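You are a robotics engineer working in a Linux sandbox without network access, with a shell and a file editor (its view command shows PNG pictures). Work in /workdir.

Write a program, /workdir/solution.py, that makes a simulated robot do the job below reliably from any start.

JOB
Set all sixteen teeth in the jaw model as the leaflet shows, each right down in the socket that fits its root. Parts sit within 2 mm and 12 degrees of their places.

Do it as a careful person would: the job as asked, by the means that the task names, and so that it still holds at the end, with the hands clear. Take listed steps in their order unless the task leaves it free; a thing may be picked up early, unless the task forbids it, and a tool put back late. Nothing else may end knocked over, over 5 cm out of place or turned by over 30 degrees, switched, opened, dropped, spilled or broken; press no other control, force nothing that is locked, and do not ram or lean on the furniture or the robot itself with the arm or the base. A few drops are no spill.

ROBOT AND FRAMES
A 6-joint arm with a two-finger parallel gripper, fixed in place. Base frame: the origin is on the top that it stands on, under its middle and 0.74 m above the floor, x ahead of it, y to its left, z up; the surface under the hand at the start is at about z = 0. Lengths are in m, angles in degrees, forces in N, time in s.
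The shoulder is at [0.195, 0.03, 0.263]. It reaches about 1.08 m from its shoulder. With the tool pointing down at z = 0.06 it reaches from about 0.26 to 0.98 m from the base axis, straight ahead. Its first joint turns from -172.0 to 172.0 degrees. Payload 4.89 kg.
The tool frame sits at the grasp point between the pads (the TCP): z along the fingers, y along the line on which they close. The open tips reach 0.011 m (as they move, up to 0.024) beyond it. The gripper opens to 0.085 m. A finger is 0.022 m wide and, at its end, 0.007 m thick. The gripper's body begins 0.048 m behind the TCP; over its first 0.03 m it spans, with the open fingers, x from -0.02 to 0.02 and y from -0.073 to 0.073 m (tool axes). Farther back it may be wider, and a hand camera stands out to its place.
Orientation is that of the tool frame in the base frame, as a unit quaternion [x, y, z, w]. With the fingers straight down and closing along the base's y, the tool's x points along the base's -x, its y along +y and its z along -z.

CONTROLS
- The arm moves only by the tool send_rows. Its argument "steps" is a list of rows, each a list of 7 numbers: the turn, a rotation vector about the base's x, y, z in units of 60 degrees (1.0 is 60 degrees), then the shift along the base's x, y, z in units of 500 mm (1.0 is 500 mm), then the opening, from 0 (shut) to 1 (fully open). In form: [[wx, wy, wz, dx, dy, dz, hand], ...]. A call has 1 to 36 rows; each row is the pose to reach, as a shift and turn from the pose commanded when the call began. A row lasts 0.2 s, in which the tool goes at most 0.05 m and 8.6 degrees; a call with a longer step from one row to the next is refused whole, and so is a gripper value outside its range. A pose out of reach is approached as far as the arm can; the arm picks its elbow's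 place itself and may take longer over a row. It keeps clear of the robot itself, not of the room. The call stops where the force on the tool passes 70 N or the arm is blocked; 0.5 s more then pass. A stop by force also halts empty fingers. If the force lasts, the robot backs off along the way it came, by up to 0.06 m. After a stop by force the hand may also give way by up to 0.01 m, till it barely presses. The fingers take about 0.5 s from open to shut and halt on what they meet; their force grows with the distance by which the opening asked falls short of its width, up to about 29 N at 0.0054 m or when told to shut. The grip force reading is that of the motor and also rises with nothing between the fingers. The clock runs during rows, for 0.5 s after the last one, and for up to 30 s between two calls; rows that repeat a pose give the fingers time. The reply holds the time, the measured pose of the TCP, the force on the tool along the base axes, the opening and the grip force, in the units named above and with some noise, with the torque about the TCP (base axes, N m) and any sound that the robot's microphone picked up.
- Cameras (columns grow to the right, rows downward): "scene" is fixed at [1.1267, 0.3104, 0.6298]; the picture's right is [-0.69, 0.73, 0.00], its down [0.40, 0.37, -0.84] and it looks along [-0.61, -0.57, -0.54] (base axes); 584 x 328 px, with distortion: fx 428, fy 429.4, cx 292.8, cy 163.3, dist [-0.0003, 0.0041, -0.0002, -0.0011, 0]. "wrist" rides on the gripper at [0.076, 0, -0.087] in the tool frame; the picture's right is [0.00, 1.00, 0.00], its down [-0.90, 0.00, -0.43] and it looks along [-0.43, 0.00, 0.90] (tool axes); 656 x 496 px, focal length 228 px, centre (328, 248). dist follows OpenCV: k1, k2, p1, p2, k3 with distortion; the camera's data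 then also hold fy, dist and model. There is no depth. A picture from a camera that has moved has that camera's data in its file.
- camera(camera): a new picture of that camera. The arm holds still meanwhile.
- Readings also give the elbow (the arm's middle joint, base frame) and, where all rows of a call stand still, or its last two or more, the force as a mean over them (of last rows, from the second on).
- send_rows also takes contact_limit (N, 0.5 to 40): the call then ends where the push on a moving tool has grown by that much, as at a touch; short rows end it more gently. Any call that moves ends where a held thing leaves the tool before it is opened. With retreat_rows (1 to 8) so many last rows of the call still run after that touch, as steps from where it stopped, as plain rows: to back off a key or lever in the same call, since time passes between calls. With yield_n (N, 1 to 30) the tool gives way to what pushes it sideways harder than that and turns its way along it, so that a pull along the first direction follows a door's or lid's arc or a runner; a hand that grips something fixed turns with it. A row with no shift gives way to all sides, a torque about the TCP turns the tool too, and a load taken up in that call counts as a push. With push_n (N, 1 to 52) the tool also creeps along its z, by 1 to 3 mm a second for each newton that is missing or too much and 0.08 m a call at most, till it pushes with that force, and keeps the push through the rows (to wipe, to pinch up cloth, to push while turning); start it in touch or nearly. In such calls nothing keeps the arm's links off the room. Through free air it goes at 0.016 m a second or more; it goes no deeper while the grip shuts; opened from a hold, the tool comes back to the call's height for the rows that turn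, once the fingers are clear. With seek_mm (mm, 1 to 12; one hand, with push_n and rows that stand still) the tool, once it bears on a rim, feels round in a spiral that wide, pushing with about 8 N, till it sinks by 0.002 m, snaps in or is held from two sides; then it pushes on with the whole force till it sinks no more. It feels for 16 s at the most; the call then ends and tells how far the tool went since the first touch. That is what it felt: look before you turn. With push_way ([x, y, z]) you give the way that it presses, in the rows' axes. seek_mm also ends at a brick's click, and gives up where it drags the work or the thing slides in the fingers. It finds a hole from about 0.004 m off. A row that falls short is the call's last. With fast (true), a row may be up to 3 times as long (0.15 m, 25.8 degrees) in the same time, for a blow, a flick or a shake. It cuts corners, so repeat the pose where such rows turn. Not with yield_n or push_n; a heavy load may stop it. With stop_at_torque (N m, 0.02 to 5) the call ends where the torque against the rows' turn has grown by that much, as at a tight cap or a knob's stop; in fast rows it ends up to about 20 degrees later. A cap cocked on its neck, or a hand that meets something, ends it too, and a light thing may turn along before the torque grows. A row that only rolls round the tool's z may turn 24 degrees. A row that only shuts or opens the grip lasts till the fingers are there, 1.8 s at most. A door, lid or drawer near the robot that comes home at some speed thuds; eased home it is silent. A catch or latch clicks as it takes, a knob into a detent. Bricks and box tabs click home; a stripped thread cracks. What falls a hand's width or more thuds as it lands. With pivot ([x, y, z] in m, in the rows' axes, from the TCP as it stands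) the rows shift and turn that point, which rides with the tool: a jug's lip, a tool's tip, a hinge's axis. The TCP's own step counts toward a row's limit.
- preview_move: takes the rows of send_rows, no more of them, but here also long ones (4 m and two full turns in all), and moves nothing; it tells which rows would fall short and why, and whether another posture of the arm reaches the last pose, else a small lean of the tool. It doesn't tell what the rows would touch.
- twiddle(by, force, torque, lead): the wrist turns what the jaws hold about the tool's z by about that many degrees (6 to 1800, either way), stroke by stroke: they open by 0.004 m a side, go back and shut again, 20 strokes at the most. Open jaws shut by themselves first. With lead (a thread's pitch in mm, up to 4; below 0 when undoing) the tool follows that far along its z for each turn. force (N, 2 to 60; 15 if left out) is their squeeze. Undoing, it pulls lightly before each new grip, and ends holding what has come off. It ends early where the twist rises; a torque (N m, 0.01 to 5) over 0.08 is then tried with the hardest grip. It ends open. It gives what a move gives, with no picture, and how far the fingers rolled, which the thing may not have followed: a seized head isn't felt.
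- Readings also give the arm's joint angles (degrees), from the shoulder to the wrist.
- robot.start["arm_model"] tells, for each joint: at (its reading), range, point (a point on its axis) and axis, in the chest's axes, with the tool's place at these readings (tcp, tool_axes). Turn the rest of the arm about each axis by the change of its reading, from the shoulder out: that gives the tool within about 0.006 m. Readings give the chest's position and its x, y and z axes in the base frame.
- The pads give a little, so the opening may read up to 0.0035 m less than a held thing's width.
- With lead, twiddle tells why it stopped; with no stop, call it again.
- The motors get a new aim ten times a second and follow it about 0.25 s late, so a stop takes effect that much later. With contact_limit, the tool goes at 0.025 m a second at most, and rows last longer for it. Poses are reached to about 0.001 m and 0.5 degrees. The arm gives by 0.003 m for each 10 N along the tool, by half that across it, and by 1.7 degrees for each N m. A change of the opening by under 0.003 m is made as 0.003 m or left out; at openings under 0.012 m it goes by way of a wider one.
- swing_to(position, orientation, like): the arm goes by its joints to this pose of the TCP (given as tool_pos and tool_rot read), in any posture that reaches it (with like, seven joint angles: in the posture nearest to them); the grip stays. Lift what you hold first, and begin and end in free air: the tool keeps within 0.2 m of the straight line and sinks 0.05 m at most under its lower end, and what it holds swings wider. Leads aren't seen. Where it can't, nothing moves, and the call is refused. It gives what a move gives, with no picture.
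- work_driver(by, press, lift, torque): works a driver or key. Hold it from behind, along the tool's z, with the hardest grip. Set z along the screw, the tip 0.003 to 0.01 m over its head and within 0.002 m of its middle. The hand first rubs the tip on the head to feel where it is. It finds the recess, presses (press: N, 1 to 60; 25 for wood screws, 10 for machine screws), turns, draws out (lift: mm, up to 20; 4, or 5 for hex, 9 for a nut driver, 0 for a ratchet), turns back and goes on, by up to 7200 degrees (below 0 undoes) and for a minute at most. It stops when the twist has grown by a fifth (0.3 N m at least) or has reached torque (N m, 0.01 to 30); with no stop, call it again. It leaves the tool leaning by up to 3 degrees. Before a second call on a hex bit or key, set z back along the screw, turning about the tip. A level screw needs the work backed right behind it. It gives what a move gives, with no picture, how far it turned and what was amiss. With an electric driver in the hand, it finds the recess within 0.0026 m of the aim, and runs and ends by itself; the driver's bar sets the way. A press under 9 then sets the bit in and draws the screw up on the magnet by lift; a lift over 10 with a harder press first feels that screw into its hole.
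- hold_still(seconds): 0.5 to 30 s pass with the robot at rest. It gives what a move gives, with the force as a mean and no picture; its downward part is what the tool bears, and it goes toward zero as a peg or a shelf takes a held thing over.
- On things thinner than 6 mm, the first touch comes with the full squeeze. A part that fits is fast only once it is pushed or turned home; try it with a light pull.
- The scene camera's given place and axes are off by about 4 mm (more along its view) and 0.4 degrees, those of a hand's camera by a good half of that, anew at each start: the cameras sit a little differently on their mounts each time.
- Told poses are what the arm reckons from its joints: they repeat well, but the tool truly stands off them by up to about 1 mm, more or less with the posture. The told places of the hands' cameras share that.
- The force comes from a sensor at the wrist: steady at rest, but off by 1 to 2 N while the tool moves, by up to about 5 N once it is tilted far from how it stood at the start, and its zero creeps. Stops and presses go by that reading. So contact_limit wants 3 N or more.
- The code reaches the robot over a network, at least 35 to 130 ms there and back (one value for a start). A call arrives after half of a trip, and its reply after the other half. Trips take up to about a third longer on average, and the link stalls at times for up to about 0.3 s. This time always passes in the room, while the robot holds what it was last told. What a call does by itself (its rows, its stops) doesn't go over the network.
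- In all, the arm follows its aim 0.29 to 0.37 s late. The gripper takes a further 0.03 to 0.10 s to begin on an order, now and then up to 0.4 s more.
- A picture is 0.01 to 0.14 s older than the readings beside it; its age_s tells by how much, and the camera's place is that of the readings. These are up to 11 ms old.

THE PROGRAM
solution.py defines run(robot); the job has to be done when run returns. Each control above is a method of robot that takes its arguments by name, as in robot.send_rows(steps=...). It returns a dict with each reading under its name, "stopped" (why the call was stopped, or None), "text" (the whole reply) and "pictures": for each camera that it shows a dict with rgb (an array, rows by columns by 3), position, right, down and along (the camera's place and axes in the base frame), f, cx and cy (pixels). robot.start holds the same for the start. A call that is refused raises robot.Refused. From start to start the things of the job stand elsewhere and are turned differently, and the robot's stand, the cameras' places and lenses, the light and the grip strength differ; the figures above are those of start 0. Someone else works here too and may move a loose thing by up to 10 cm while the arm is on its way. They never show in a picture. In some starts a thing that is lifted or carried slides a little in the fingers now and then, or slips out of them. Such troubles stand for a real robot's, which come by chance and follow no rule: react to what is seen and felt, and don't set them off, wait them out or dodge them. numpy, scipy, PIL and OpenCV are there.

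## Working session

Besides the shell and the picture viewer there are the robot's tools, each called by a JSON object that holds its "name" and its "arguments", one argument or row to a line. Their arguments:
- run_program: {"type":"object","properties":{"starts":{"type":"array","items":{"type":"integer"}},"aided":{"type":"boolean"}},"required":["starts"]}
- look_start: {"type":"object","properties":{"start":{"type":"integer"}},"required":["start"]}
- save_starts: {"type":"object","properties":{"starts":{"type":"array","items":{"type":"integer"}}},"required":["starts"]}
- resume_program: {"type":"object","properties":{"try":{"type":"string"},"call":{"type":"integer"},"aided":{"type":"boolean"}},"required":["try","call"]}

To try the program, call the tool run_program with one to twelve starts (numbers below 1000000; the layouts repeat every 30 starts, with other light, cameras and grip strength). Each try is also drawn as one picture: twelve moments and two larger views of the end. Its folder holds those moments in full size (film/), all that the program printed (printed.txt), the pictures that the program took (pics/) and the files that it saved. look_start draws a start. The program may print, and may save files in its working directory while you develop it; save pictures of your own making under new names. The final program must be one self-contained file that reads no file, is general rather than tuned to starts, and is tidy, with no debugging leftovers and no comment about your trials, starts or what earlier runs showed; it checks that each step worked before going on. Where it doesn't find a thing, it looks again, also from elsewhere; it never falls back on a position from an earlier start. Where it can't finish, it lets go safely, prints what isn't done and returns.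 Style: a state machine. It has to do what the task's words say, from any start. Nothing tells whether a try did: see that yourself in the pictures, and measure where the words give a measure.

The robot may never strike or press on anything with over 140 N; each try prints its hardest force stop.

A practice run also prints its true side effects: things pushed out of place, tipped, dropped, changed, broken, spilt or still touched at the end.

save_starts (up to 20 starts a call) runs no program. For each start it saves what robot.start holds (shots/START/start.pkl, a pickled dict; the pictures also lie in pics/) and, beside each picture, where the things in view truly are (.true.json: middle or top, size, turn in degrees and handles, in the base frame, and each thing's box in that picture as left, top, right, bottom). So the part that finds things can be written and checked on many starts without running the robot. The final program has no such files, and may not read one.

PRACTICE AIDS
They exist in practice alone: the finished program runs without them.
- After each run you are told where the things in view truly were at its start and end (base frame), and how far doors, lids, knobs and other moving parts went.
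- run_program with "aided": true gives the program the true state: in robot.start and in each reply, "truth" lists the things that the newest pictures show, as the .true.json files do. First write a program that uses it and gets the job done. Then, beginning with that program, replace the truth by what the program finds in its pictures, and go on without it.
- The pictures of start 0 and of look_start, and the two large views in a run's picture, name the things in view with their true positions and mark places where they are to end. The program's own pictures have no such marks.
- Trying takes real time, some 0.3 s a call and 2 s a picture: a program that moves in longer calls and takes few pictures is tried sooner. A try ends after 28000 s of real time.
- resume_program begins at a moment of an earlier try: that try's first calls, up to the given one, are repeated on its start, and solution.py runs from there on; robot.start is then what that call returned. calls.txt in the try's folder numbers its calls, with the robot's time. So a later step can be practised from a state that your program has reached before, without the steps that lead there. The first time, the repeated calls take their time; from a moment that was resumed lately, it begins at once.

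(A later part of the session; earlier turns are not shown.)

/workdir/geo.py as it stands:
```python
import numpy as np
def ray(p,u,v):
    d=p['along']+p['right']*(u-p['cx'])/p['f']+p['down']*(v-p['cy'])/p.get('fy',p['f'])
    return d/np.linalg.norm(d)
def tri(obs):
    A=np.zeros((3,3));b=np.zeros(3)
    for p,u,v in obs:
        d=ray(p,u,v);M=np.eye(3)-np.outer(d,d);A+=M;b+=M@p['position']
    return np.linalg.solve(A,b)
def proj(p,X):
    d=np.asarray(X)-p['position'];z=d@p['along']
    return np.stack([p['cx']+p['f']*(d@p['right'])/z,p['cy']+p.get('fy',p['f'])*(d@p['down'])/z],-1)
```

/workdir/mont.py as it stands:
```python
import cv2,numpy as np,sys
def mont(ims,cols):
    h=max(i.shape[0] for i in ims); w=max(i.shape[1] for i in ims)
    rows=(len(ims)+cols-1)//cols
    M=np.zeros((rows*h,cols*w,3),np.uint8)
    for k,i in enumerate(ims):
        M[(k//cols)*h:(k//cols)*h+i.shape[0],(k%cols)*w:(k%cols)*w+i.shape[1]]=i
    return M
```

{"name": "run_program", "arguments": {
  "starts": [5,6,7,8,9,10,11,12,13,14],
  "aided": true
}}

```text
start 5: the program ran to its end; ended at 274 s after 163 calls; force stops 0; side effects: none; picture: runs/009_start5/film.png
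truly, at the start (base frame, m): molar tooth middle [0.9, -0.201, 0.041], turned 180.0 degrees; incisor tooth middle [0.824, -0.201, 0.044], turned -180.0 degrees; premolar tooth middle [0.9, -0.267, 0.042], turned -180.0 degrees; wisdom tooth middle [0.824, -0.267, 0.043], turned -180.0 degrees; canine tooth middle [0.9, -0.333, 0.045], turned -180.0 degrees; molar tooth middle [0.824, -0.333, 0.041], turned -180.0 degrees; incisor tooth middle [0.9, -0.399, 0.044], turned -180.0 degrees; premolar tooth middle [0.824, -0.399, 0.042], turned -180.0 degrees; premolar tooth middle [0.41, -0.201, 0.042], turned 180.0 degrees; molar tooth middle [0.334, -0.201, 0.041], turned -180.0 degrees; wisdom tooth middle [0.41, -0.267, 0.043], turned 180.0 degrees; incisor tooth middle [0.334, -0.267, 0.044], turned -180.0 degrees; incisor tooth middle [0.41, -0.333, 0.044], turned 180.0 degrees; canine tooth middle [0.334, -0.333, 0.045], turned -180.0 degrees; molar tooth middle [0.41, -0.399, 0.041], turned -180.0 degrees; premolar tooth middle [0.334, -0.399, 0.042], turned 180.0 degrees
truly, at the end (base frame, m): molar tooth middle [0.698, -0.335, 0.061], turned 101.0 degrees; incisor tooth middle [0.626, -0.215, 0.064], turned 169.0 degrees; premolar tooth middle [0.682, -0.273, 0.062], turned 111.0 degrees; wisdom tooth middle [0.703, -0.366, 0.063], turned 98.0 degrees; canine tooth middle [0.66, -0.234, 0.065], turned 134.0 degrees; molar tooth middle [0.691, -0.301, 0.061], turned 105.0 degrees; incisor tooth middle [0.644, -0.222, 0.064], turned 150.0 degrees; premolar tooth middle [0.673, -0.253, 0.062], turned 120.0 degrees; premolar tooth middle [0.562, -0.253, 0.062], turned -120.0 degrees; molar tooth middle [0.536, -0.334, 0.061], turned -101.0 degrees; wisdom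 tooth middle [0.531, -0.366, 0.063], turned -98.0 degrees; incisor tooth middle [0.591, -0.222, 0.064], turned -150.0 degrees; incisor tooth middle [0.608, -0.215, 0.064], turned -168.0 degrees; canine tooth middle [0.575, -0.234, 0.065], turned -137.0 degrees; molar tooth middle [0.544, -0.3, 0.061], turned -104.0 degrees; premolar tooth middle [0.552, -0.274, 0.062], turned -111.0 degrees

start 6: the program ran to its end; ended at 273 s after 163 calls; force stops 0; side effects: none; picture: runs/009_start6/film.png
truly, at the start (base frame, m): molar tooth middle [0.9, -0.201, 0.041], turned 180.0 degrees; incisor tooth middle [0.824, -0.201, 0.044], turned -180.0 degrees; premolar tooth middle [0.9, -0.267, 0.042], turned -180.0 degrees; wisdom tooth middle [0.824, -0.267, 0.043], turned -180.0 degrees; canine tooth middle [0.9, -0.333, 0.045], turned -180.0 degrees; molar tooth middle [0.824, -0.333, 0.041], turned -180.0 degrees; incisor tooth middle [0.9, -0.399, 0.044], turned -180.0 degrees; premolar tooth middle [0.824, -0.399, 0.042], turned -180.0 degrees; premolar tooth middle [0.41, -0.201, 0.042], turned 180.0 degrees; molar tooth middle [0.334, -0.201, 0.041], turned -180.0 degrees; wisdom tooth middle [0.41, -0.267, 0.043], turned 180.0 degrees; incisor tooth middle [0.334, -0.267, 0.044], turned -180.0 degrees; incisor tooth middle [0.41, -0.333, 0.044], turned 180.0 degrees; canine tooth middle [0.334, -0.333, 0.045], turned -180.0 degrees; molar tooth middle [0.41, -0.399, 0.041], turned -180.0 degrees; premolar tooth middle [0.334, -0.399, 0.042], turned 180.0 degrees
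truly, at the end (base frame, m): molar tooth middle [0.698, -0.334, 0.061], turned 101.0 degrees; incisor tooth middle [0.626, -0.215, 0.064], turned 169.0 degrees; premolar tooth middle [0.682, -0.273, 0.062], turned 111.0 degrees; wisdom tooth middle [0.704, -0.366, 0.063], turned 98.0 degrees; canine tooth middle [0.659, -0.234, 0.065], turned 133.0 degrees; molar tooth middle [0.69, -0.301, 0.061], turned 105.0 degrees; incisor tooth middle [0.643, -0.222, 0.064], turned 150.0 degrees; premolar tooth middle [0.672, -0.253, 0.062], turned 119.0 degrees; premolar tooth middle [0.562, -0.253, 0.062], turned -119.0 degrees; molar tooth middle [0.536, -0.335, 0.061], turned -100.0 degrees; wisdom tooth middle [0.531, -0.366, 0.063], turned -98.0 degrees; incisor tooth middle [0.591, -0.222, 0.064], turned -150.0 degrees; incisor tooth middle [0.608, -0.215, 0.064], turned -169.0 degrees; canine tooth middle [0.575, -0.234, 0.065], turned -134.0 degrees; molar tooth middle [0.543, -0.301, 0.061], turned -105.0 degrees; premolar tooth middle [0.552, -0.273, 0.062], turned -111.0 degrees

start 7: the program ran to its end; ended at 270 s after 163 calls; force stops 0; side effects: none; picture: runs/009_start7/film.png
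truly, at the start (base frame, m): molar tooth middle [0.9, -0.201, 0.041], turned 180.0 degrees; incisor tooth middle [0.824, -0.201, 0.044], turned -180.0 degrees; premolar tooth middle [0.9, -0.267, 0.042], turned -180.0 degrees; wisdom tooth middle [0.824, -0.267, 0.043], turned -180.0 degrees; canine tooth middle [0.9, -0.333, 0.045], turned -180.0 degrees; molar tooth middle [0.824, -0.333, 0.041], turned -180.0 degrees; incisor tooth middle [0.9, -0.399, 0.044], turned -180.0 degrees; premolar tooth middle [0.824, -0.399, 0.042], turned -180.0 degrees; premolar tooth middle [0.41, -0.201, 0.042], turned 180.0 degrees; molar tooth middle [0.334, -0.201, 0.041], turned -180.0 degrees; wisdom tooth middle [0.41, -0.267, 0.043], turned 180.0 degrees; incisor tooth middle [0.334, -0.267, 0.044], turned -180.0 degrees; incisor tooth middle [0.41, -0.333, 0.044], turned 180.0 degrees; canine tooth middle [0.334, -0.333, 0.045], turned -180.0 degrees; molar tooth middle [0.41, -0.399, 0.041], turned -180.0 degrees; premolar tooth middle [0.334, -0.399, 0.042], turned 180.0 degrees
truly, at the end (base frame, m): molar tooth middle [0.698, -0.334, 0.061], turned 101.0 degrees; incisor tooth middle [0.627, -0.215, 0.064], turned 169.0 degrees; premolar tooth middle [0.682, -0.273, 0.062], turned 111.0 degrees; wisdom tooth middle [0.703, -0.365, 0.063], turned 98.0 degrees; canine tooth middle [0.66, -0.234, 0.065], turned 133.0 degrees; molar tooth middle [0.691, -0.3, 0.061], turned 105.0 degrees; incisor tooth middle [0.644, -0.221, 0.064], turned 149.0 degrees; premolar tooth middle [0.672, -0.253, 0.062], turned 120.0 degrees; premolar tooth middle [0.562, -0.253, 0.062], turned -119.0 degrees; molar tooth middle [0.537, -0.334, 0.061], turned -101.0 degrees; wisdom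 tooth middle [0.531, -0.366, 0.063], turned -99.0 degrees; incisor tooth middle [0.591, -0.221, 0.064], turned -149.0 degrees; incisor tooth middle [0.608, -0.215, 0.064], turned -169.0 degrees; canine tooth middle [0.575, -0.234, 0.065], turned -133.0 degrees; molar tooth middle [0.544, -0.301, 0.061], turned -104.0 degrees; premolar tooth middle [0.552, -0.273, 0.062], turned -111.0 degrees

start 8: the program ran to its end; ended at 277 s after 163 calls; force stops 0; side effects: none; picture: runs/009_start8/film.png
truly, at the start (base frame, m): molar tooth middle [0.9, -0.201, 0.041], turned 180.0 degrees; incisor tooth middle [0.824, -0.201, 0.044], turned -180.0 degrees; premolar tooth middle [0.9, -0.267, 0.042], turned -180.0 degrees; wisdom tooth middle [0.824, -0.267, 0.043], turned -180.0 degrees; canine tooth middle [0.9, -0.333, 0.045], turned -180.0 degrees; molar tooth middle [0.824, -0.333, 0.041], turned -180.0 degrees; incisor tooth middle [0.9, -0.399, 0.044], turned -180.0 degrees; premolar tooth middle [0.824, -0.399, 0.042], turned -180.0 degrees; premolar tooth middle [0.41, -0.201, 0.042], turned 180.0 degrees; molar tooth middle [0.334, -0.201, 0.041], turned -180.0 degrees; wisdom tooth middle [0.41, -0.267, 0.043], turned 180.0 degrees; incisor tooth middle [0.334, -0.267, 0.044], turned -180.0 degrees; incisor tooth middle [0.41, -0.333, 0.044], turned 180.0 degrees; canine tooth middle [0.334, -0.333, 0.045], turned -180.0 degrees; molar tooth middle [0.41, -0.399, 0.041], turned -180.0 degrees; premolar tooth middle [0.334, -0.399, 0.042], turned 180.0 degrees
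truly, at the end (base frame, m): molar tooth middle [0.698, -0.335, 0.061], turned 101.0 degrees; incisor tooth middle [0.626, -0.215, 0.064], turned 170.0 degrees; premolar tooth middle [0.682, -0.274, 0.062], turned 111.0 degrees; wisdom tooth middle [0.703, -0.366, 0.063], turned 98.0 degrees; canine tooth middle [0.659, -0.235, 0.065], turned 134.0 degrees; molar tooth middle [0.69, -0.301, 0.061], turned 104.0 degrees; incisor tooth middle [0.644, -0.222, 0.064], turned 150.0 degrees; premolar tooth middle [0.672, -0.253, 0.062], turned 119.0 degrees; premolar tooth middle [0.562, -0.253, 0.062], turned -120.0 degrees; molar tooth middle [0.536, -0.334, 0.061], turned -101.0 degrees; wisdom tooth middle [0.531, -0.366, 0.063], turned -98.0 degrees; incisor tooth middle [0.591, -0.221, 0.064], turned -149.0 degrees; incisor tooth middle [0.608, -0.215, 0.064], turned -169.0 degrees; canine tooth middle [0.575, -0.234, 0.065], turned -134.0 degrees; molar tooth middle [0.543, -0.3, 0.061], turned -105.0 degrees; premolar tooth middle [0.552, -0.273, 0.062], turned -111.0 degrees

start 9: the program ran to its end; ended at 281 s after 163 calls; force stops 0; side effects: none; picture: runs/009_start9/film.png
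truly, at the start (base frame, m): molar tooth middle [0.9, -0.201, 0.041], turned 180.0 degrees; incisor tooth middle [0.824, -0.201, 0.044], turned -180.0 degrees; premolar tooth middle [0.9, -0.267, 0.042], turned -180.0 degrees; wisdom tooth middle [0.824, -0.267, 0.043], turned -180.0 degrees; canine tooth middle [0.9, -0.333, 0.045], turned -180.0 degrees; molar tooth middle [0.824, -0.333, 0.041], turned -180.0 degrees; incisor tooth middle [0.9, -0.399, 0.044], turned -180.0 degrees; premolar tooth middle [0.824, -0.399, 0.042], turned -180.0 degrees; premolar tooth middle [0.41, -0.201, 0.042], turned 180.0 degrees; molar tooth middle [0.334, -0.201, 0.041], turned -180.0 degrees; wisdom tooth middle [0.41, -0.267, 0.043], turned 180.0 degrees; incisor tooth middle [0.334, -0.267, 0.044], turned -180.0 degrees; incisor tooth middle [0.41, -0.333, 0.044], turned 180.0 degrees; canine tooth middle [0.334, -0.333, 0.045], turned -180.0 degrees; molar tooth middle [0.41, -0.399, 0.041], turned -180.0 degrees; premolar tooth middle [0.334, -0.399, 0.042], turned 180.0 degrees
truly, at the end (base frame, m): molar tooth middle [0.697, -0.335, 0.061], turned 101.0 degrees; incisor tooth middle [0.626, -0.215, 0.064], turned 170.0 degrees; premolar tooth middle [0.682, -0.273, 0.062], turned 111.0 degrees; wisdom tooth middle [0.703, -0.366, 0.063], turned 98.0 degrees; canine tooth middle [0.659, -0.234, 0.065], turned 134.0 degrees; molar tooth middle [0.69, -0.3, 0.061], turned 105.0 degrees; incisor tooth middle [0.643, -0.222, 0.064], turned 150.0 degrees; premolar tooth middle [0.672, -0.252, 0.062], turned 120.0 degrees; premolar tooth middle [0.562, -0.252, 0.062], turned -120.0 degrees; molar tooth middle [0.536, -0.334, 0.061], turned -101.0 degrees; wisdom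 tooth middle [0.53, -0.366, 0.063], turned -99.0 degrees; incisor tooth middle [0.59, -0.221, 0.064], turned -150.0 degrees; incisor tooth middle [0.607, -0.215, 0.064], turned -169.0 degrees; canine tooth middle [0.574, -0.234, 0.065], turned -134.0 degrees; molar tooth middle [0.543, -0.3, 0.061], turned -104.0 degrees; premolar tooth middle [0.552, -0.273, 0.062], turned -111.0 degrees
SLID wisdom 36.7 0.0265 0.026 [-1.  2.  1.] 5
SLID molar 85.5 0.03 0.0304 [ 1. -1.  1.] 4
SLID incisor 240.3 0.0172 0.0168 [1. 1. 0.] 3

start 10: the program ran to its end; ended at 281 s after 163 calls; force stops 0; side effects: none; picture: runs/009_start10/film.png
truly, at the start (base frame, m): molar tooth middle [0.9, -0.201, 0.041], turned 180.0 degrees; incisor tooth middle [0.824, -0.201, 0.044], turned -180.0 degrees; premolar tooth middle [0.9, -0.267, 0.042], turned -180.0 degrees; wisdom tooth middle [0.824, -0.267, 0.043], turned -180.0 degrees; canine tooth middle [0.9, -0.333, 0.045], turned -180.0 degrees; molar tooth middle [0.824, -0.333, 0.041], turned -180.0 degrees; incisor tooth middle [0.9, -0.399, 0.044], turned -180.0 degrees; premolar tooth middle [0.824, -0.399, 0.042], turned -180.0 degrees; premolar tooth middle [0.41, -0.201, 0.042], turned 180.0 degrees; molar tooth middle [0.334, -0.201, 0.041], turned -180.0 degrees; wisdom tooth middle [0.41, -0.267, 0.043], turned 180.0 degrees; incisor tooth middle [0.334, -0.267, 0.044], turned -180.0 degrees; incisor tooth middle [0.41, -0.333, 0.044], turned 180.0 degrees; canine tooth middle [0.334, -0.333, 0.045], turned -180.0 degrees; molar tooth middle [0.41, -0.399, 0.041], turned -180.0 degrees; premolar tooth middle [0.334, -0.399, 0.042], turned 180.0 degrees
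truly, at the end (base frame, m): molar tooth middle [0.698, -0.334, 0.061], turned 100.0 degrees; incisor tooth middle [0.626, -0.215, 0.064], turned 169.0 degrees; premolar tooth middle [0.682, -0.273, 0.062], turned 111.0 degrees; wisdom tooth middle [0.703, -0.366, 0.063], turned 98.0 degrees; canine tooth middle [0.66, -0.234, 0.065], turned 134.0 degrees; molar tooth middle [0.69, -0.3, 0.061], turned 105.0 degrees; incisor tooth middle [0.644, -0.222, 0.064], turned 150.0 degrees; premolar tooth middle [0.672, -0.252, 0.062], turned 119.0 degrees; premolar tooth middle [0.562, -0.253, 0.062], turned -120.0 degrees; molar tooth middle [0.536, -0.334, 0.061], turned -101.0 degrees; wisdom tooth middle [0.531, -0.366, 0.063], turned -98.0 degrees; incisor tooth middle [0.591, -0.222, 0.064], turned -149.0 degrees; incisor tooth middle [0.608, -0.215, 0.064], turned -169.0 degrees; canine tooth middle [0.575, -0.234, 0.065], turned -133.0 degrees; molar tooth middle [0.544, -0.301, 0.061], turned -104.0 degrees; premolar tooth middle [0.552, -0.273, 0.062], turned -111.0 degrees

start 11: the program ran to its end; ended at 284 s after 163 calls; force stops 0; side effects: none; picture: runs/009_start11/film.png
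truly, at the start (base frame, m): molar tooth middle [0.9, -0.201, 0.041], turned 180.0 degrees; incisor tooth middle [0.824, -0.201, 0.044], turned -180.0 degrees; premolar tooth middle [0.9, -0.267, 0.042], turned -180.0 degrees; wisdom tooth middle [0.824, -0.267, 0.043], turned -180.0 degrees; canine tooth middle [0.9, -0.333, 0.045], turned -180.0 degrees; molar tooth middle [0.824, -0.333, 0.041], turned -180.0 degrees; incisor tooth middle [0.9, -0.399, 0.044], turned -180.0 degrees; premolar tooth middle [0.824, -0.399, 0.042], turned -180.0 degrees; premolar tooth middle [0.41, -0.201, 0.042], turned 180.0 degrees; molar tooth middle [0.334, -0.201, 0.041], turned -180.0 degrees; wisdom tooth middle [0.41, -0.267, 0.043], turned 180.0 degrees; incisor tooth middle [0.334, -0.267, 0.044], turned -180.0 degrees; incisor tooth middle [0.41, -0.333, 0.044], turned 180.0 degrees; canine tooth middle [0.334, -0.333, 0.045], turned -180.0 degrees; molar tooth middle [0.41, -0.399, 0.041], turned -180.0 degrees; premolar tooth middle [0.334, -0.399, 0.042], turned 180.0 degrees
truly, at the end (base frame, m): molar tooth middle [0.698, -0.334, 0.061], turned 101.0 degrees; incisor tooth middle [0.626, -0.216, 0.064], turned 169.0 degrees; premolar tooth middle [0.682, -0.273, 0.062], turned 111.0 degrees; wisdom tooth middle [0.703, -0.366, 0.063], turned 99.0 degrees; canine tooth middle [0.659, -0.234, 0.065], turned 134.0 degrees; molar tooth middle [0.691, -0.301, 0.061], turned 104.0 degrees; incisor tooth middle [0.644, -0.222, 0.064], turned 150.0 degrees; premolar tooth middle [0.673, -0.253, 0.062], turned 120.0 degrees; premolar tooth middle [0.562, -0.253, 0.062], turned -120.0 degrees; molar tooth middle [0.536, -0.335, 0.061], turned -101.0 degrees; wisdom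 tooth middle [0.531, -0.366, 0.063], turned -98.0 degrees; incisor tooth middle [0.591, -0.222, 0.064], turned -150.0 degrees; incisor tooth middle [0.608, -0.215, 0.064], turned -169.0 degrees; canine tooth middle [0.574, -0.234, 0.065], turned -134.0 degrees; molar tooth middle [0.544, -0.301, 0.061], turned -105.0 degrees; premolar tooth middle [0.552, -0.273, 0.062], turned -112.0 degrees

start 12: the program ran to its end; ended at 277 s after 163 calls; force stops 0; side effects: none; picture: runs/009_start12/film.png
truly, at the start (base frame, m): molar tooth middle [0.9, -0.201, 0.041], turned 180.0 degrees; incisor tooth middle [0.824, -0.201, 0.044], turned -180.0 degrees; premolar tooth middle [0.9, -0.267, 0.042], turned -180.0 degrees; wisdom tooth middle [0.824, -0.267, 0.043], turned -180.0 degrees; canine tooth middle [0.9, -0.333, 0.045], turned -180.0 degrees; molar tooth middle [0.824, -0.333, 0.041], turned -180.0 degrees; incisor tooth middle [0.9, -0.399, 0.044], turned -180.0 degrees; premolar tooth middle [0.824, -0.399, 0.042], turned -180.0 degrees; premolar tooth middle [0.41, -0.201, 0.042], turned 180.0 degrees; molar tooth middle [0.334, -0.201, 0.041], turned -180.0 degrees; wisdom tooth middle [0.41, -0.267, 0.043], turned 180.0 degrees; incisor tooth middle [0.334, -0.267, 0.044], turned -180.0 degrees; incisor tooth middle [0.41, -0.333, 0.044], turned 180.0 degrees; canine tooth middle [0.334, -0.333, 0.045], turned -180.0 degrees; molar tooth middle [0.41, -0.399, 0.041], turned -180.0 degrees; premolar tooth middle [0.334, -0.399, 0.042], turned 180.0 degrees
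truly, at the end (base frame, m): molar tooth middle [0.698, -0.335, 0.061], turned 101.0 degrees; incisor tooth middle [0.626, -0.215, 0.064], turned 169.0 degrees; premolar tooth middle [0.682, -0.273, 0.062], turned 111.0 degrees; wisdom tooth middle [0.703, -0.366, 0.063], turned 98.0 degrees; canine tooth middle [0.659, -0.234, 0.065], turned 133.0 degrees; molar tooth middle [0.691, -0.3, 0.061], turned 105.0 degrees; incisor tooth middle [0.644, -0.221, 0.064], turned 150.0 degrees; premolar tooth middle [0.672, -0.253, 0.062], turned 120.0 degrees; premolar tooth middle [0.562, -0.253, 0.062], turned -120.0 degrees; molar tooth middle [0.537, -0.335, 0.061], turned -101.0 degrees; wisdom tooth middle [0.531, -0.366, 0.063], turned -98.0 degrees; incisor tooth middle [0.591, -0.221, 0.064], turned -149.0 degrees; incisor tooth middle [0.608, -0.215, 0.064], turned -169.0 degrees; canine tooth middle [0.575, -0.234, 0.065], turned -134.0 degrees; molar tooth middle [0.543, -0.3, 0.061], turned -105.0 degrees; premolar tooth middle [0.553, -0.273, 0.062], turned -111.0 degrees
SLID molar 100.3 0.0304 0.0304 [ 1. -1. -0.] 5

start 13: the program ran to its end; ended at 281 s after 163 calls; force stops 0; side effects: none; picture: runs/009_start13/film.png
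truly, at the start (base frame, m): molar tooth middle [0.9, -0.201, 0.041], turned 180.0 degrees; incisor tooth middle [0.824, -0.201, 0.044], turned -180.0 degrees; premolar tooth middle [0.9, -0.267, 0.042], turned -180.0 degrees; wisdom tooth middle [0.824, -0.267, 0.043], turned -180.0 degrees; canine tooth middle [0.9, -0.333, 0.045], turned -180.0 degrees; molar tooth middle [0.824, -0.333, 0.041], turned -180.0 degrees; incisor tooth middle [0.9, -0.399, 0.044], turned -180.0 degrees; premolar tooth middle [0.824, -0.399, 0.042], turned -180.0 degrees; premolar tooth middle [0.41, -0.201, 0.042], turned 180.0 degrees; molar tooth middle [0.334, -0.201, 0.041], turned -180.0 degrees; wisdom tooth middle [0.41, -0.267, 0.043], turned 180.0 degrees; incisor tooth middle [0.334, -0.267, 0.044], turned -180.0 degrees; incisor tooth middle [0.41, -0.333, 0.044], turned 180.0 degrees; canine tooth middle [0.334, -0.333, 0.045], turned -180.0 degrees; molar tooth middle [0.41, -0.399, 0.041], turned -180.0 degrees; premolar tooth middle [0.334, -0.399, 0.042], turned 180.0 degrees
truly, at the end (base frame, m): molar tooth middle [0.698, -0.334, 0.061], turned 101.0 degrees; incisor tooth middle [0.626, -0.215, 0.064], turned 169.0 degrees; premolar tooth middle [0.682, -0.273, 0.062], turned 111.0 degrees; wisdom tooth middle [0.703, -0.366, 0.063], turned 98.0 degrees; canine tooth middle [0.659, -0.234, 0.065], turned 134.0 degrees; molar tooth middle [0.69, -0.3, 0.061], turned 105.0 degrees; incisor tooth middle [0.643, -0.222, 0.064], turned 150.0 degrees; premolar tooth middle [0.672, -0.253, 0.062], turned 119.0 degrees; premolar tooth middle [0.561, -0.252, 0.062], turned -120.0 degrees; molar tooth middle [0.536, -0.334, 0.061], turned -101.0 degrees; wisdom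 tooth middle [0.531, -0.365, 0.063], turned -98.0 degrees; incisor tooth middle [0.59, -0.221, 0.064], turned -149.0 degrees; incisor tooth middle [0.607, -0.214, 0.064], turned -169.0 degrees; canine tooth middle [0.574, -0.234, 0.065], turned -133.0 degrees; molar tooth middle [0.543, -0.3, 0.061], turned -105.0 degrees; premolar tooth middle [0.552, -0.273, 0.062], turned -111.0 degrees

start 14: the program ran to its end; ended at 277 s after 163 calls; force stops 0; side effects: none; picture: runs/009_start14/film.png
truly, at the start (base frame, m): molar tooth middle [0.9, -0.201, 0.041], turned 180.0 degrees; incisor tooth middle [0.824, -0.201, 0.044], turned -180.0 degrees; premolar tooth middle [0.9, -0.267, 0.042], turned -180.0 degrees; wisdom tooth middle [0.824, -0.267, 0.043], turned -180.0 degrees; canine tooth middle [0.9, -0.333, 0.045], turned -180.0 degrees; molar tooth middle [0.824, -0.333, 0.041], turned -180.0 degrees; incisor tooth middle [0.9, -0.399, 0.044], turned -180.0 degrees; premolar tooth middle [0.824, -0.399, 0.042], turned -180.0 degrees; premolar tooth middle [0.41, -0.201, 0.042], turned 180.0 degrees; molar tooth middle [0.334, -0.201, 0.041], turned -180.0 degrees; wisdom tooth middle [0.41, -0.267, 0.043], turned 180.0 degrees; incisor tooth middle [0.334, -0.267, 0.044], turned -180.0 degrees; incisor tooth middle [0.41, -0.333, 0.044], turned 180.0 degrees; canine tooth middle [0.334, -0.333, 0.045], turned -180.0 degrees; molar tooth middle [0.41, -0.399, 0.041], turned -180.0 degrees; premolar tooth middle [0.334, -0.399, 0.042], turned 180.0 degrees
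truly, at the end (base frame, m): molar tooth middle [0.698, -0.334, 0.061], turned 101.0 degrees; incisor tooth middle [0.626, -0.215, 0.064], turned 169.0 degrees; premolar tooth middle [0.682, -0.273, 0.062], turned 111.0 degrees; wisdom tooth middle [0.704, -0.366, 0.063], turned 98.0 degrees; canine tooth middle [0.659, -0.234, 0.065], turned 134.0 degrees; molar tooth middle [0.691, -0.301, 0.061], turned 105.0 degrees; incisor tooth middle [0.644, -0.221, 0.064], turned 150.0 degrees; premolar tooth middle [0.672, -0.252, 0.062], turned 120.0 degrees; premolar tooth middle [0.562, -0.253, 0.062], turned -120.0 degrees; molar tooth middle [0.537, -0.335, 0.061], turned -101.0 degrees; wisdom tooth middle [0.531, -0.365, 0.063], turned -98.0 degrees; incisor tooth middle [0.591, -0.221, 0.064], turned -150.0 degrees; incisor tooth middle [0.608, -0.215, 0.064], turned -169.0 degrees; canine tooth middle [0.575, -0.234, 0.065], turned -133.0 degrees; molar tooth middle [0.544, -0.301, 0.061], turned -104.0 degrees; premolar tooth middle [0.552, -0.274, 0.062], turned -111.0 degrees
SLID molar 67.6 0.0304 0.03 [-0.  0.  1.] 3
SLID canine 194.2 0.022 0.0216 [ 1.  0. -1.] 5
SLID incisor 223.0 0.0172 0.0168 [ 0. -0.  1.] 5
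```

```bash
cd /workdir
cat > data.py <<'E'
import pickle,glob,re
def load(s):
    f=glob.glob(f'runs/00[89]_start{s}/log.pkl')[0]
    return pickle.load(open(f,'rb'))
E
python3 -c "
from mont import *
from data import *
a=[];b=[]
for s in range(1,15):
    L=load(s)
    a.append(L[6][1]['pictures']['wrist']['rgb'][90:290,188:468,::-1])
    o=[r for t,r in L if t=='over']
    for k in (s%4+1,6+s%4,min(len(o)-1,10+s%6)):
        b.append(cv2.resize(o[k]['pictures']['wrist']['rgb'][225:345,281:375,::-1],None,fx=1.5,fy=1.5,interpolation=cv2.INTER_CUBIC))
b=[b[3*i+k] for k in range(3) for i in range(14)]
cv2.imwrite('v/a.png',np.vstack([mont(a,7),mont(b,14)[:,:1960]]))
"
```

```text
(no output)
```

View /workdir/v/a.png

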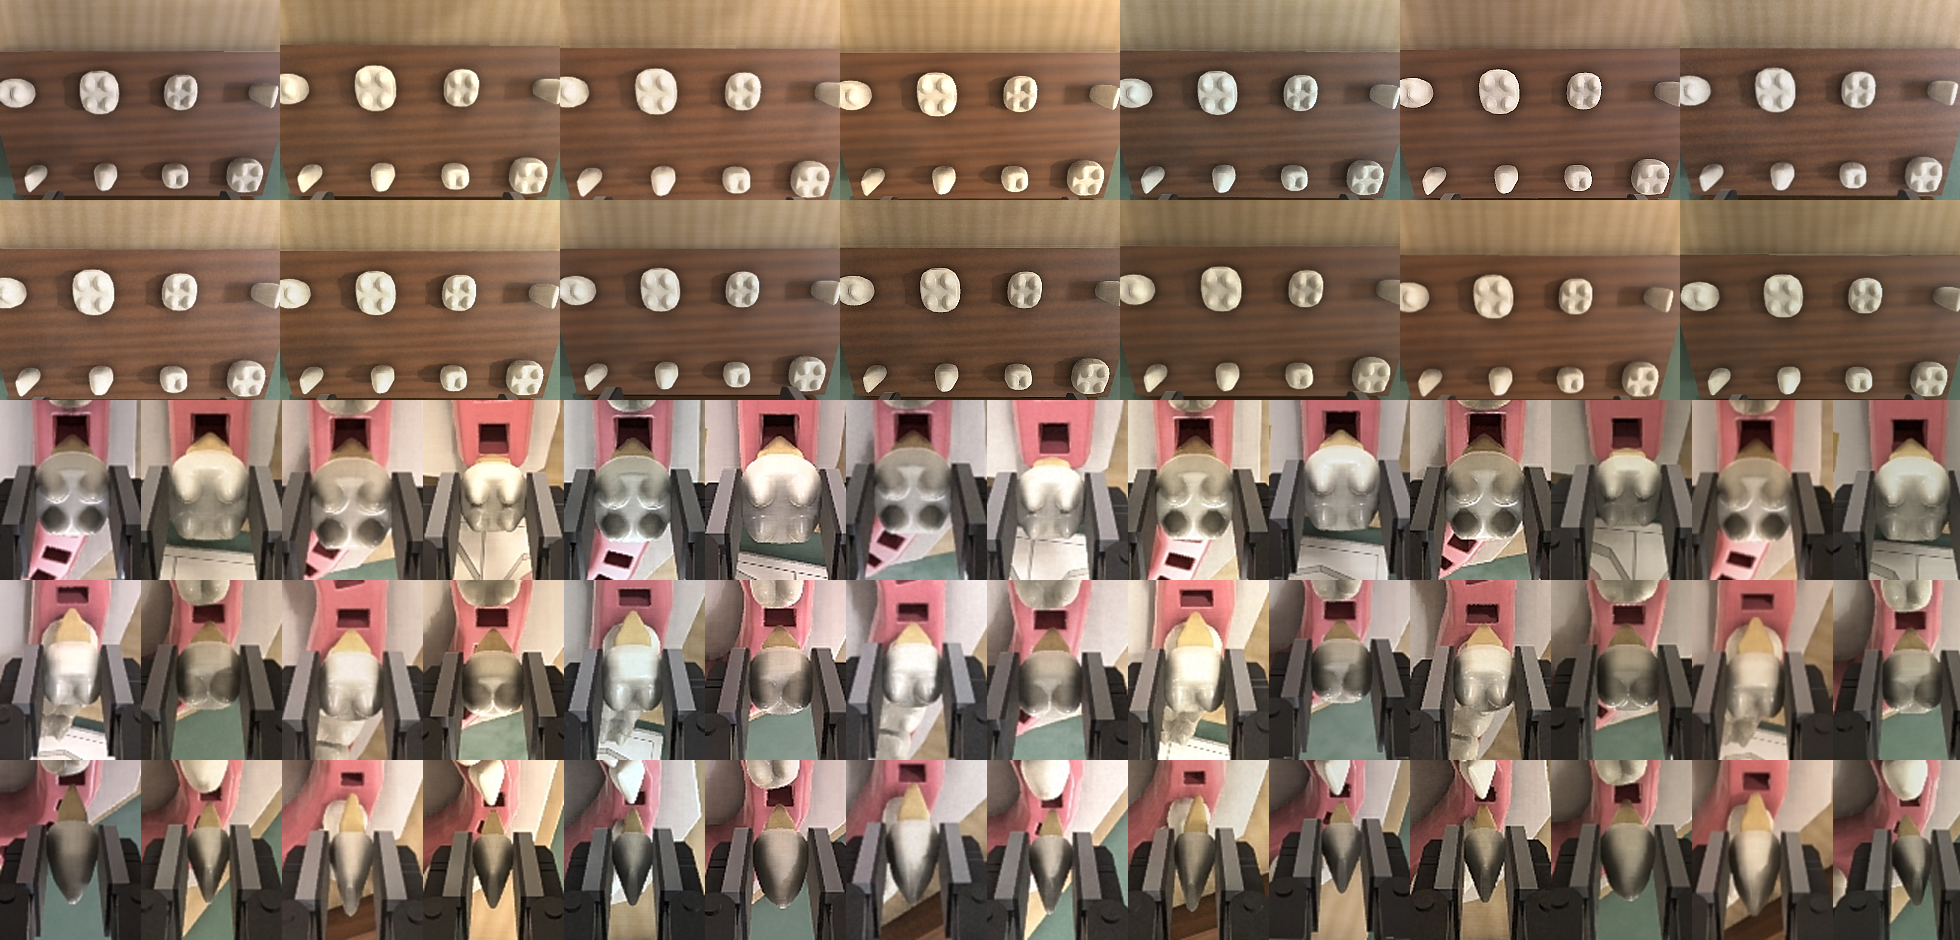

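```bash
cd /workdir; python3 -c "
from mont import *
from geo import *
from data import *
np.set_printoptions(suppress=True,precision=2,linewidth=200)
pts=dict(plate=[.617,-.31,.027],gum=[.5395,-.317,.065],label=[.59,-.369,.027],board=[.475,-.25,.009],rack=[.425,-.3,.045],tooth=[.41,-.267,.06],table=[.55,-.1,0])
R={k:[] for k in pts}
for s in range(1,15):
    L=load(s)
    for k,X in pts.items():
        p=L[5 if k in('rack','tooth','board') else 0][1]['pictures']['wrist']
        u,v=proj(p,X).round().astype(int); R[k].append(np.median(p['rgb'][v-2:v+3,u-2:u+3].reshape(-1,3),0))
W=np.array(R['plate'])
for k in R:
    a=np.array(R[k]); b=a/W
    print(k,a.mean(0),'G/R',np.percentile(a[:,1]/a[:,0],[0,50,100]),'B/G',np.percentile(a[:,2]/a[:,1],[0,50,100]),'wb',np.percentile(b[:,1]/b[:,0],[0,50,100]),np.percentile(b[:,2]/b[:,1],[0,50,100]))
L=load(3)
P=[r['pictures']['wrist'] for t,r in L]
def rect(p,z,k=2300):
    X,Y=np.meshgrid(np.arange(.477,.757,1/k),np.arange(-.16,-.44,-1/k))
    uv=proj(p,np.stack([X,Y,X*0+z],-1)).astype('f')
    return cv2.remap(p['rgb'][:,:,::-1].copy(),uv[...,0],uv[...,1],cv2.INTER_CUBIC)
cv2.imwrite('v/a.png',mont([rect(P[i],.025) for i in (0,1,4)],3))
"
```

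```text
plate [212.36 199.5  187.29] G/R [0.9  0.94 0.99] B/G [0.87 0.94 1.  ] wb [1. 1. 1.] [1. 1. 1.]
gum [203.86 114.71 116.71] G/R [0.54 0.56 0.6 ] B/G [0.96 1.   1.08] wb [0.58 0.6  0.62] [1.06 1.08 1.1 ]
label [183.93 147.57  79.29] G/R [0.78 0.8  0.86] B/G [0.5  0.54 0.58] wb [0.82 0.86 0.87] [0.56 0.57 0.6 ]
board [186.86 159.   123.71] G/R [0.82 0.85 0.92] B/G [0.73 0.77 0.84] wb [0.87 0.91 0.93] [0.81 0.83 0.86]
rack [117.14  80.79  58.  ] G/R [0.67 0.69 0.74] B/G [0.67 0.71 0.78] wb [0.7  0.74 0.77] [0.74 0.77 0.8 ]
tooth [191.93 179.71 160.36] G/R [0.9  0.94 0.99] B/G [0.84 0.89 0.96] wb [0.96 1.   1.02] [0.93 0.96 0.98]
table [121.29 136.57 121.57] G/R [1.09 1.13 1.21] B/G [0.84 0.88 0.96] wb [1.14 1.21 1.24] [0.93 0.95 0.97]
```

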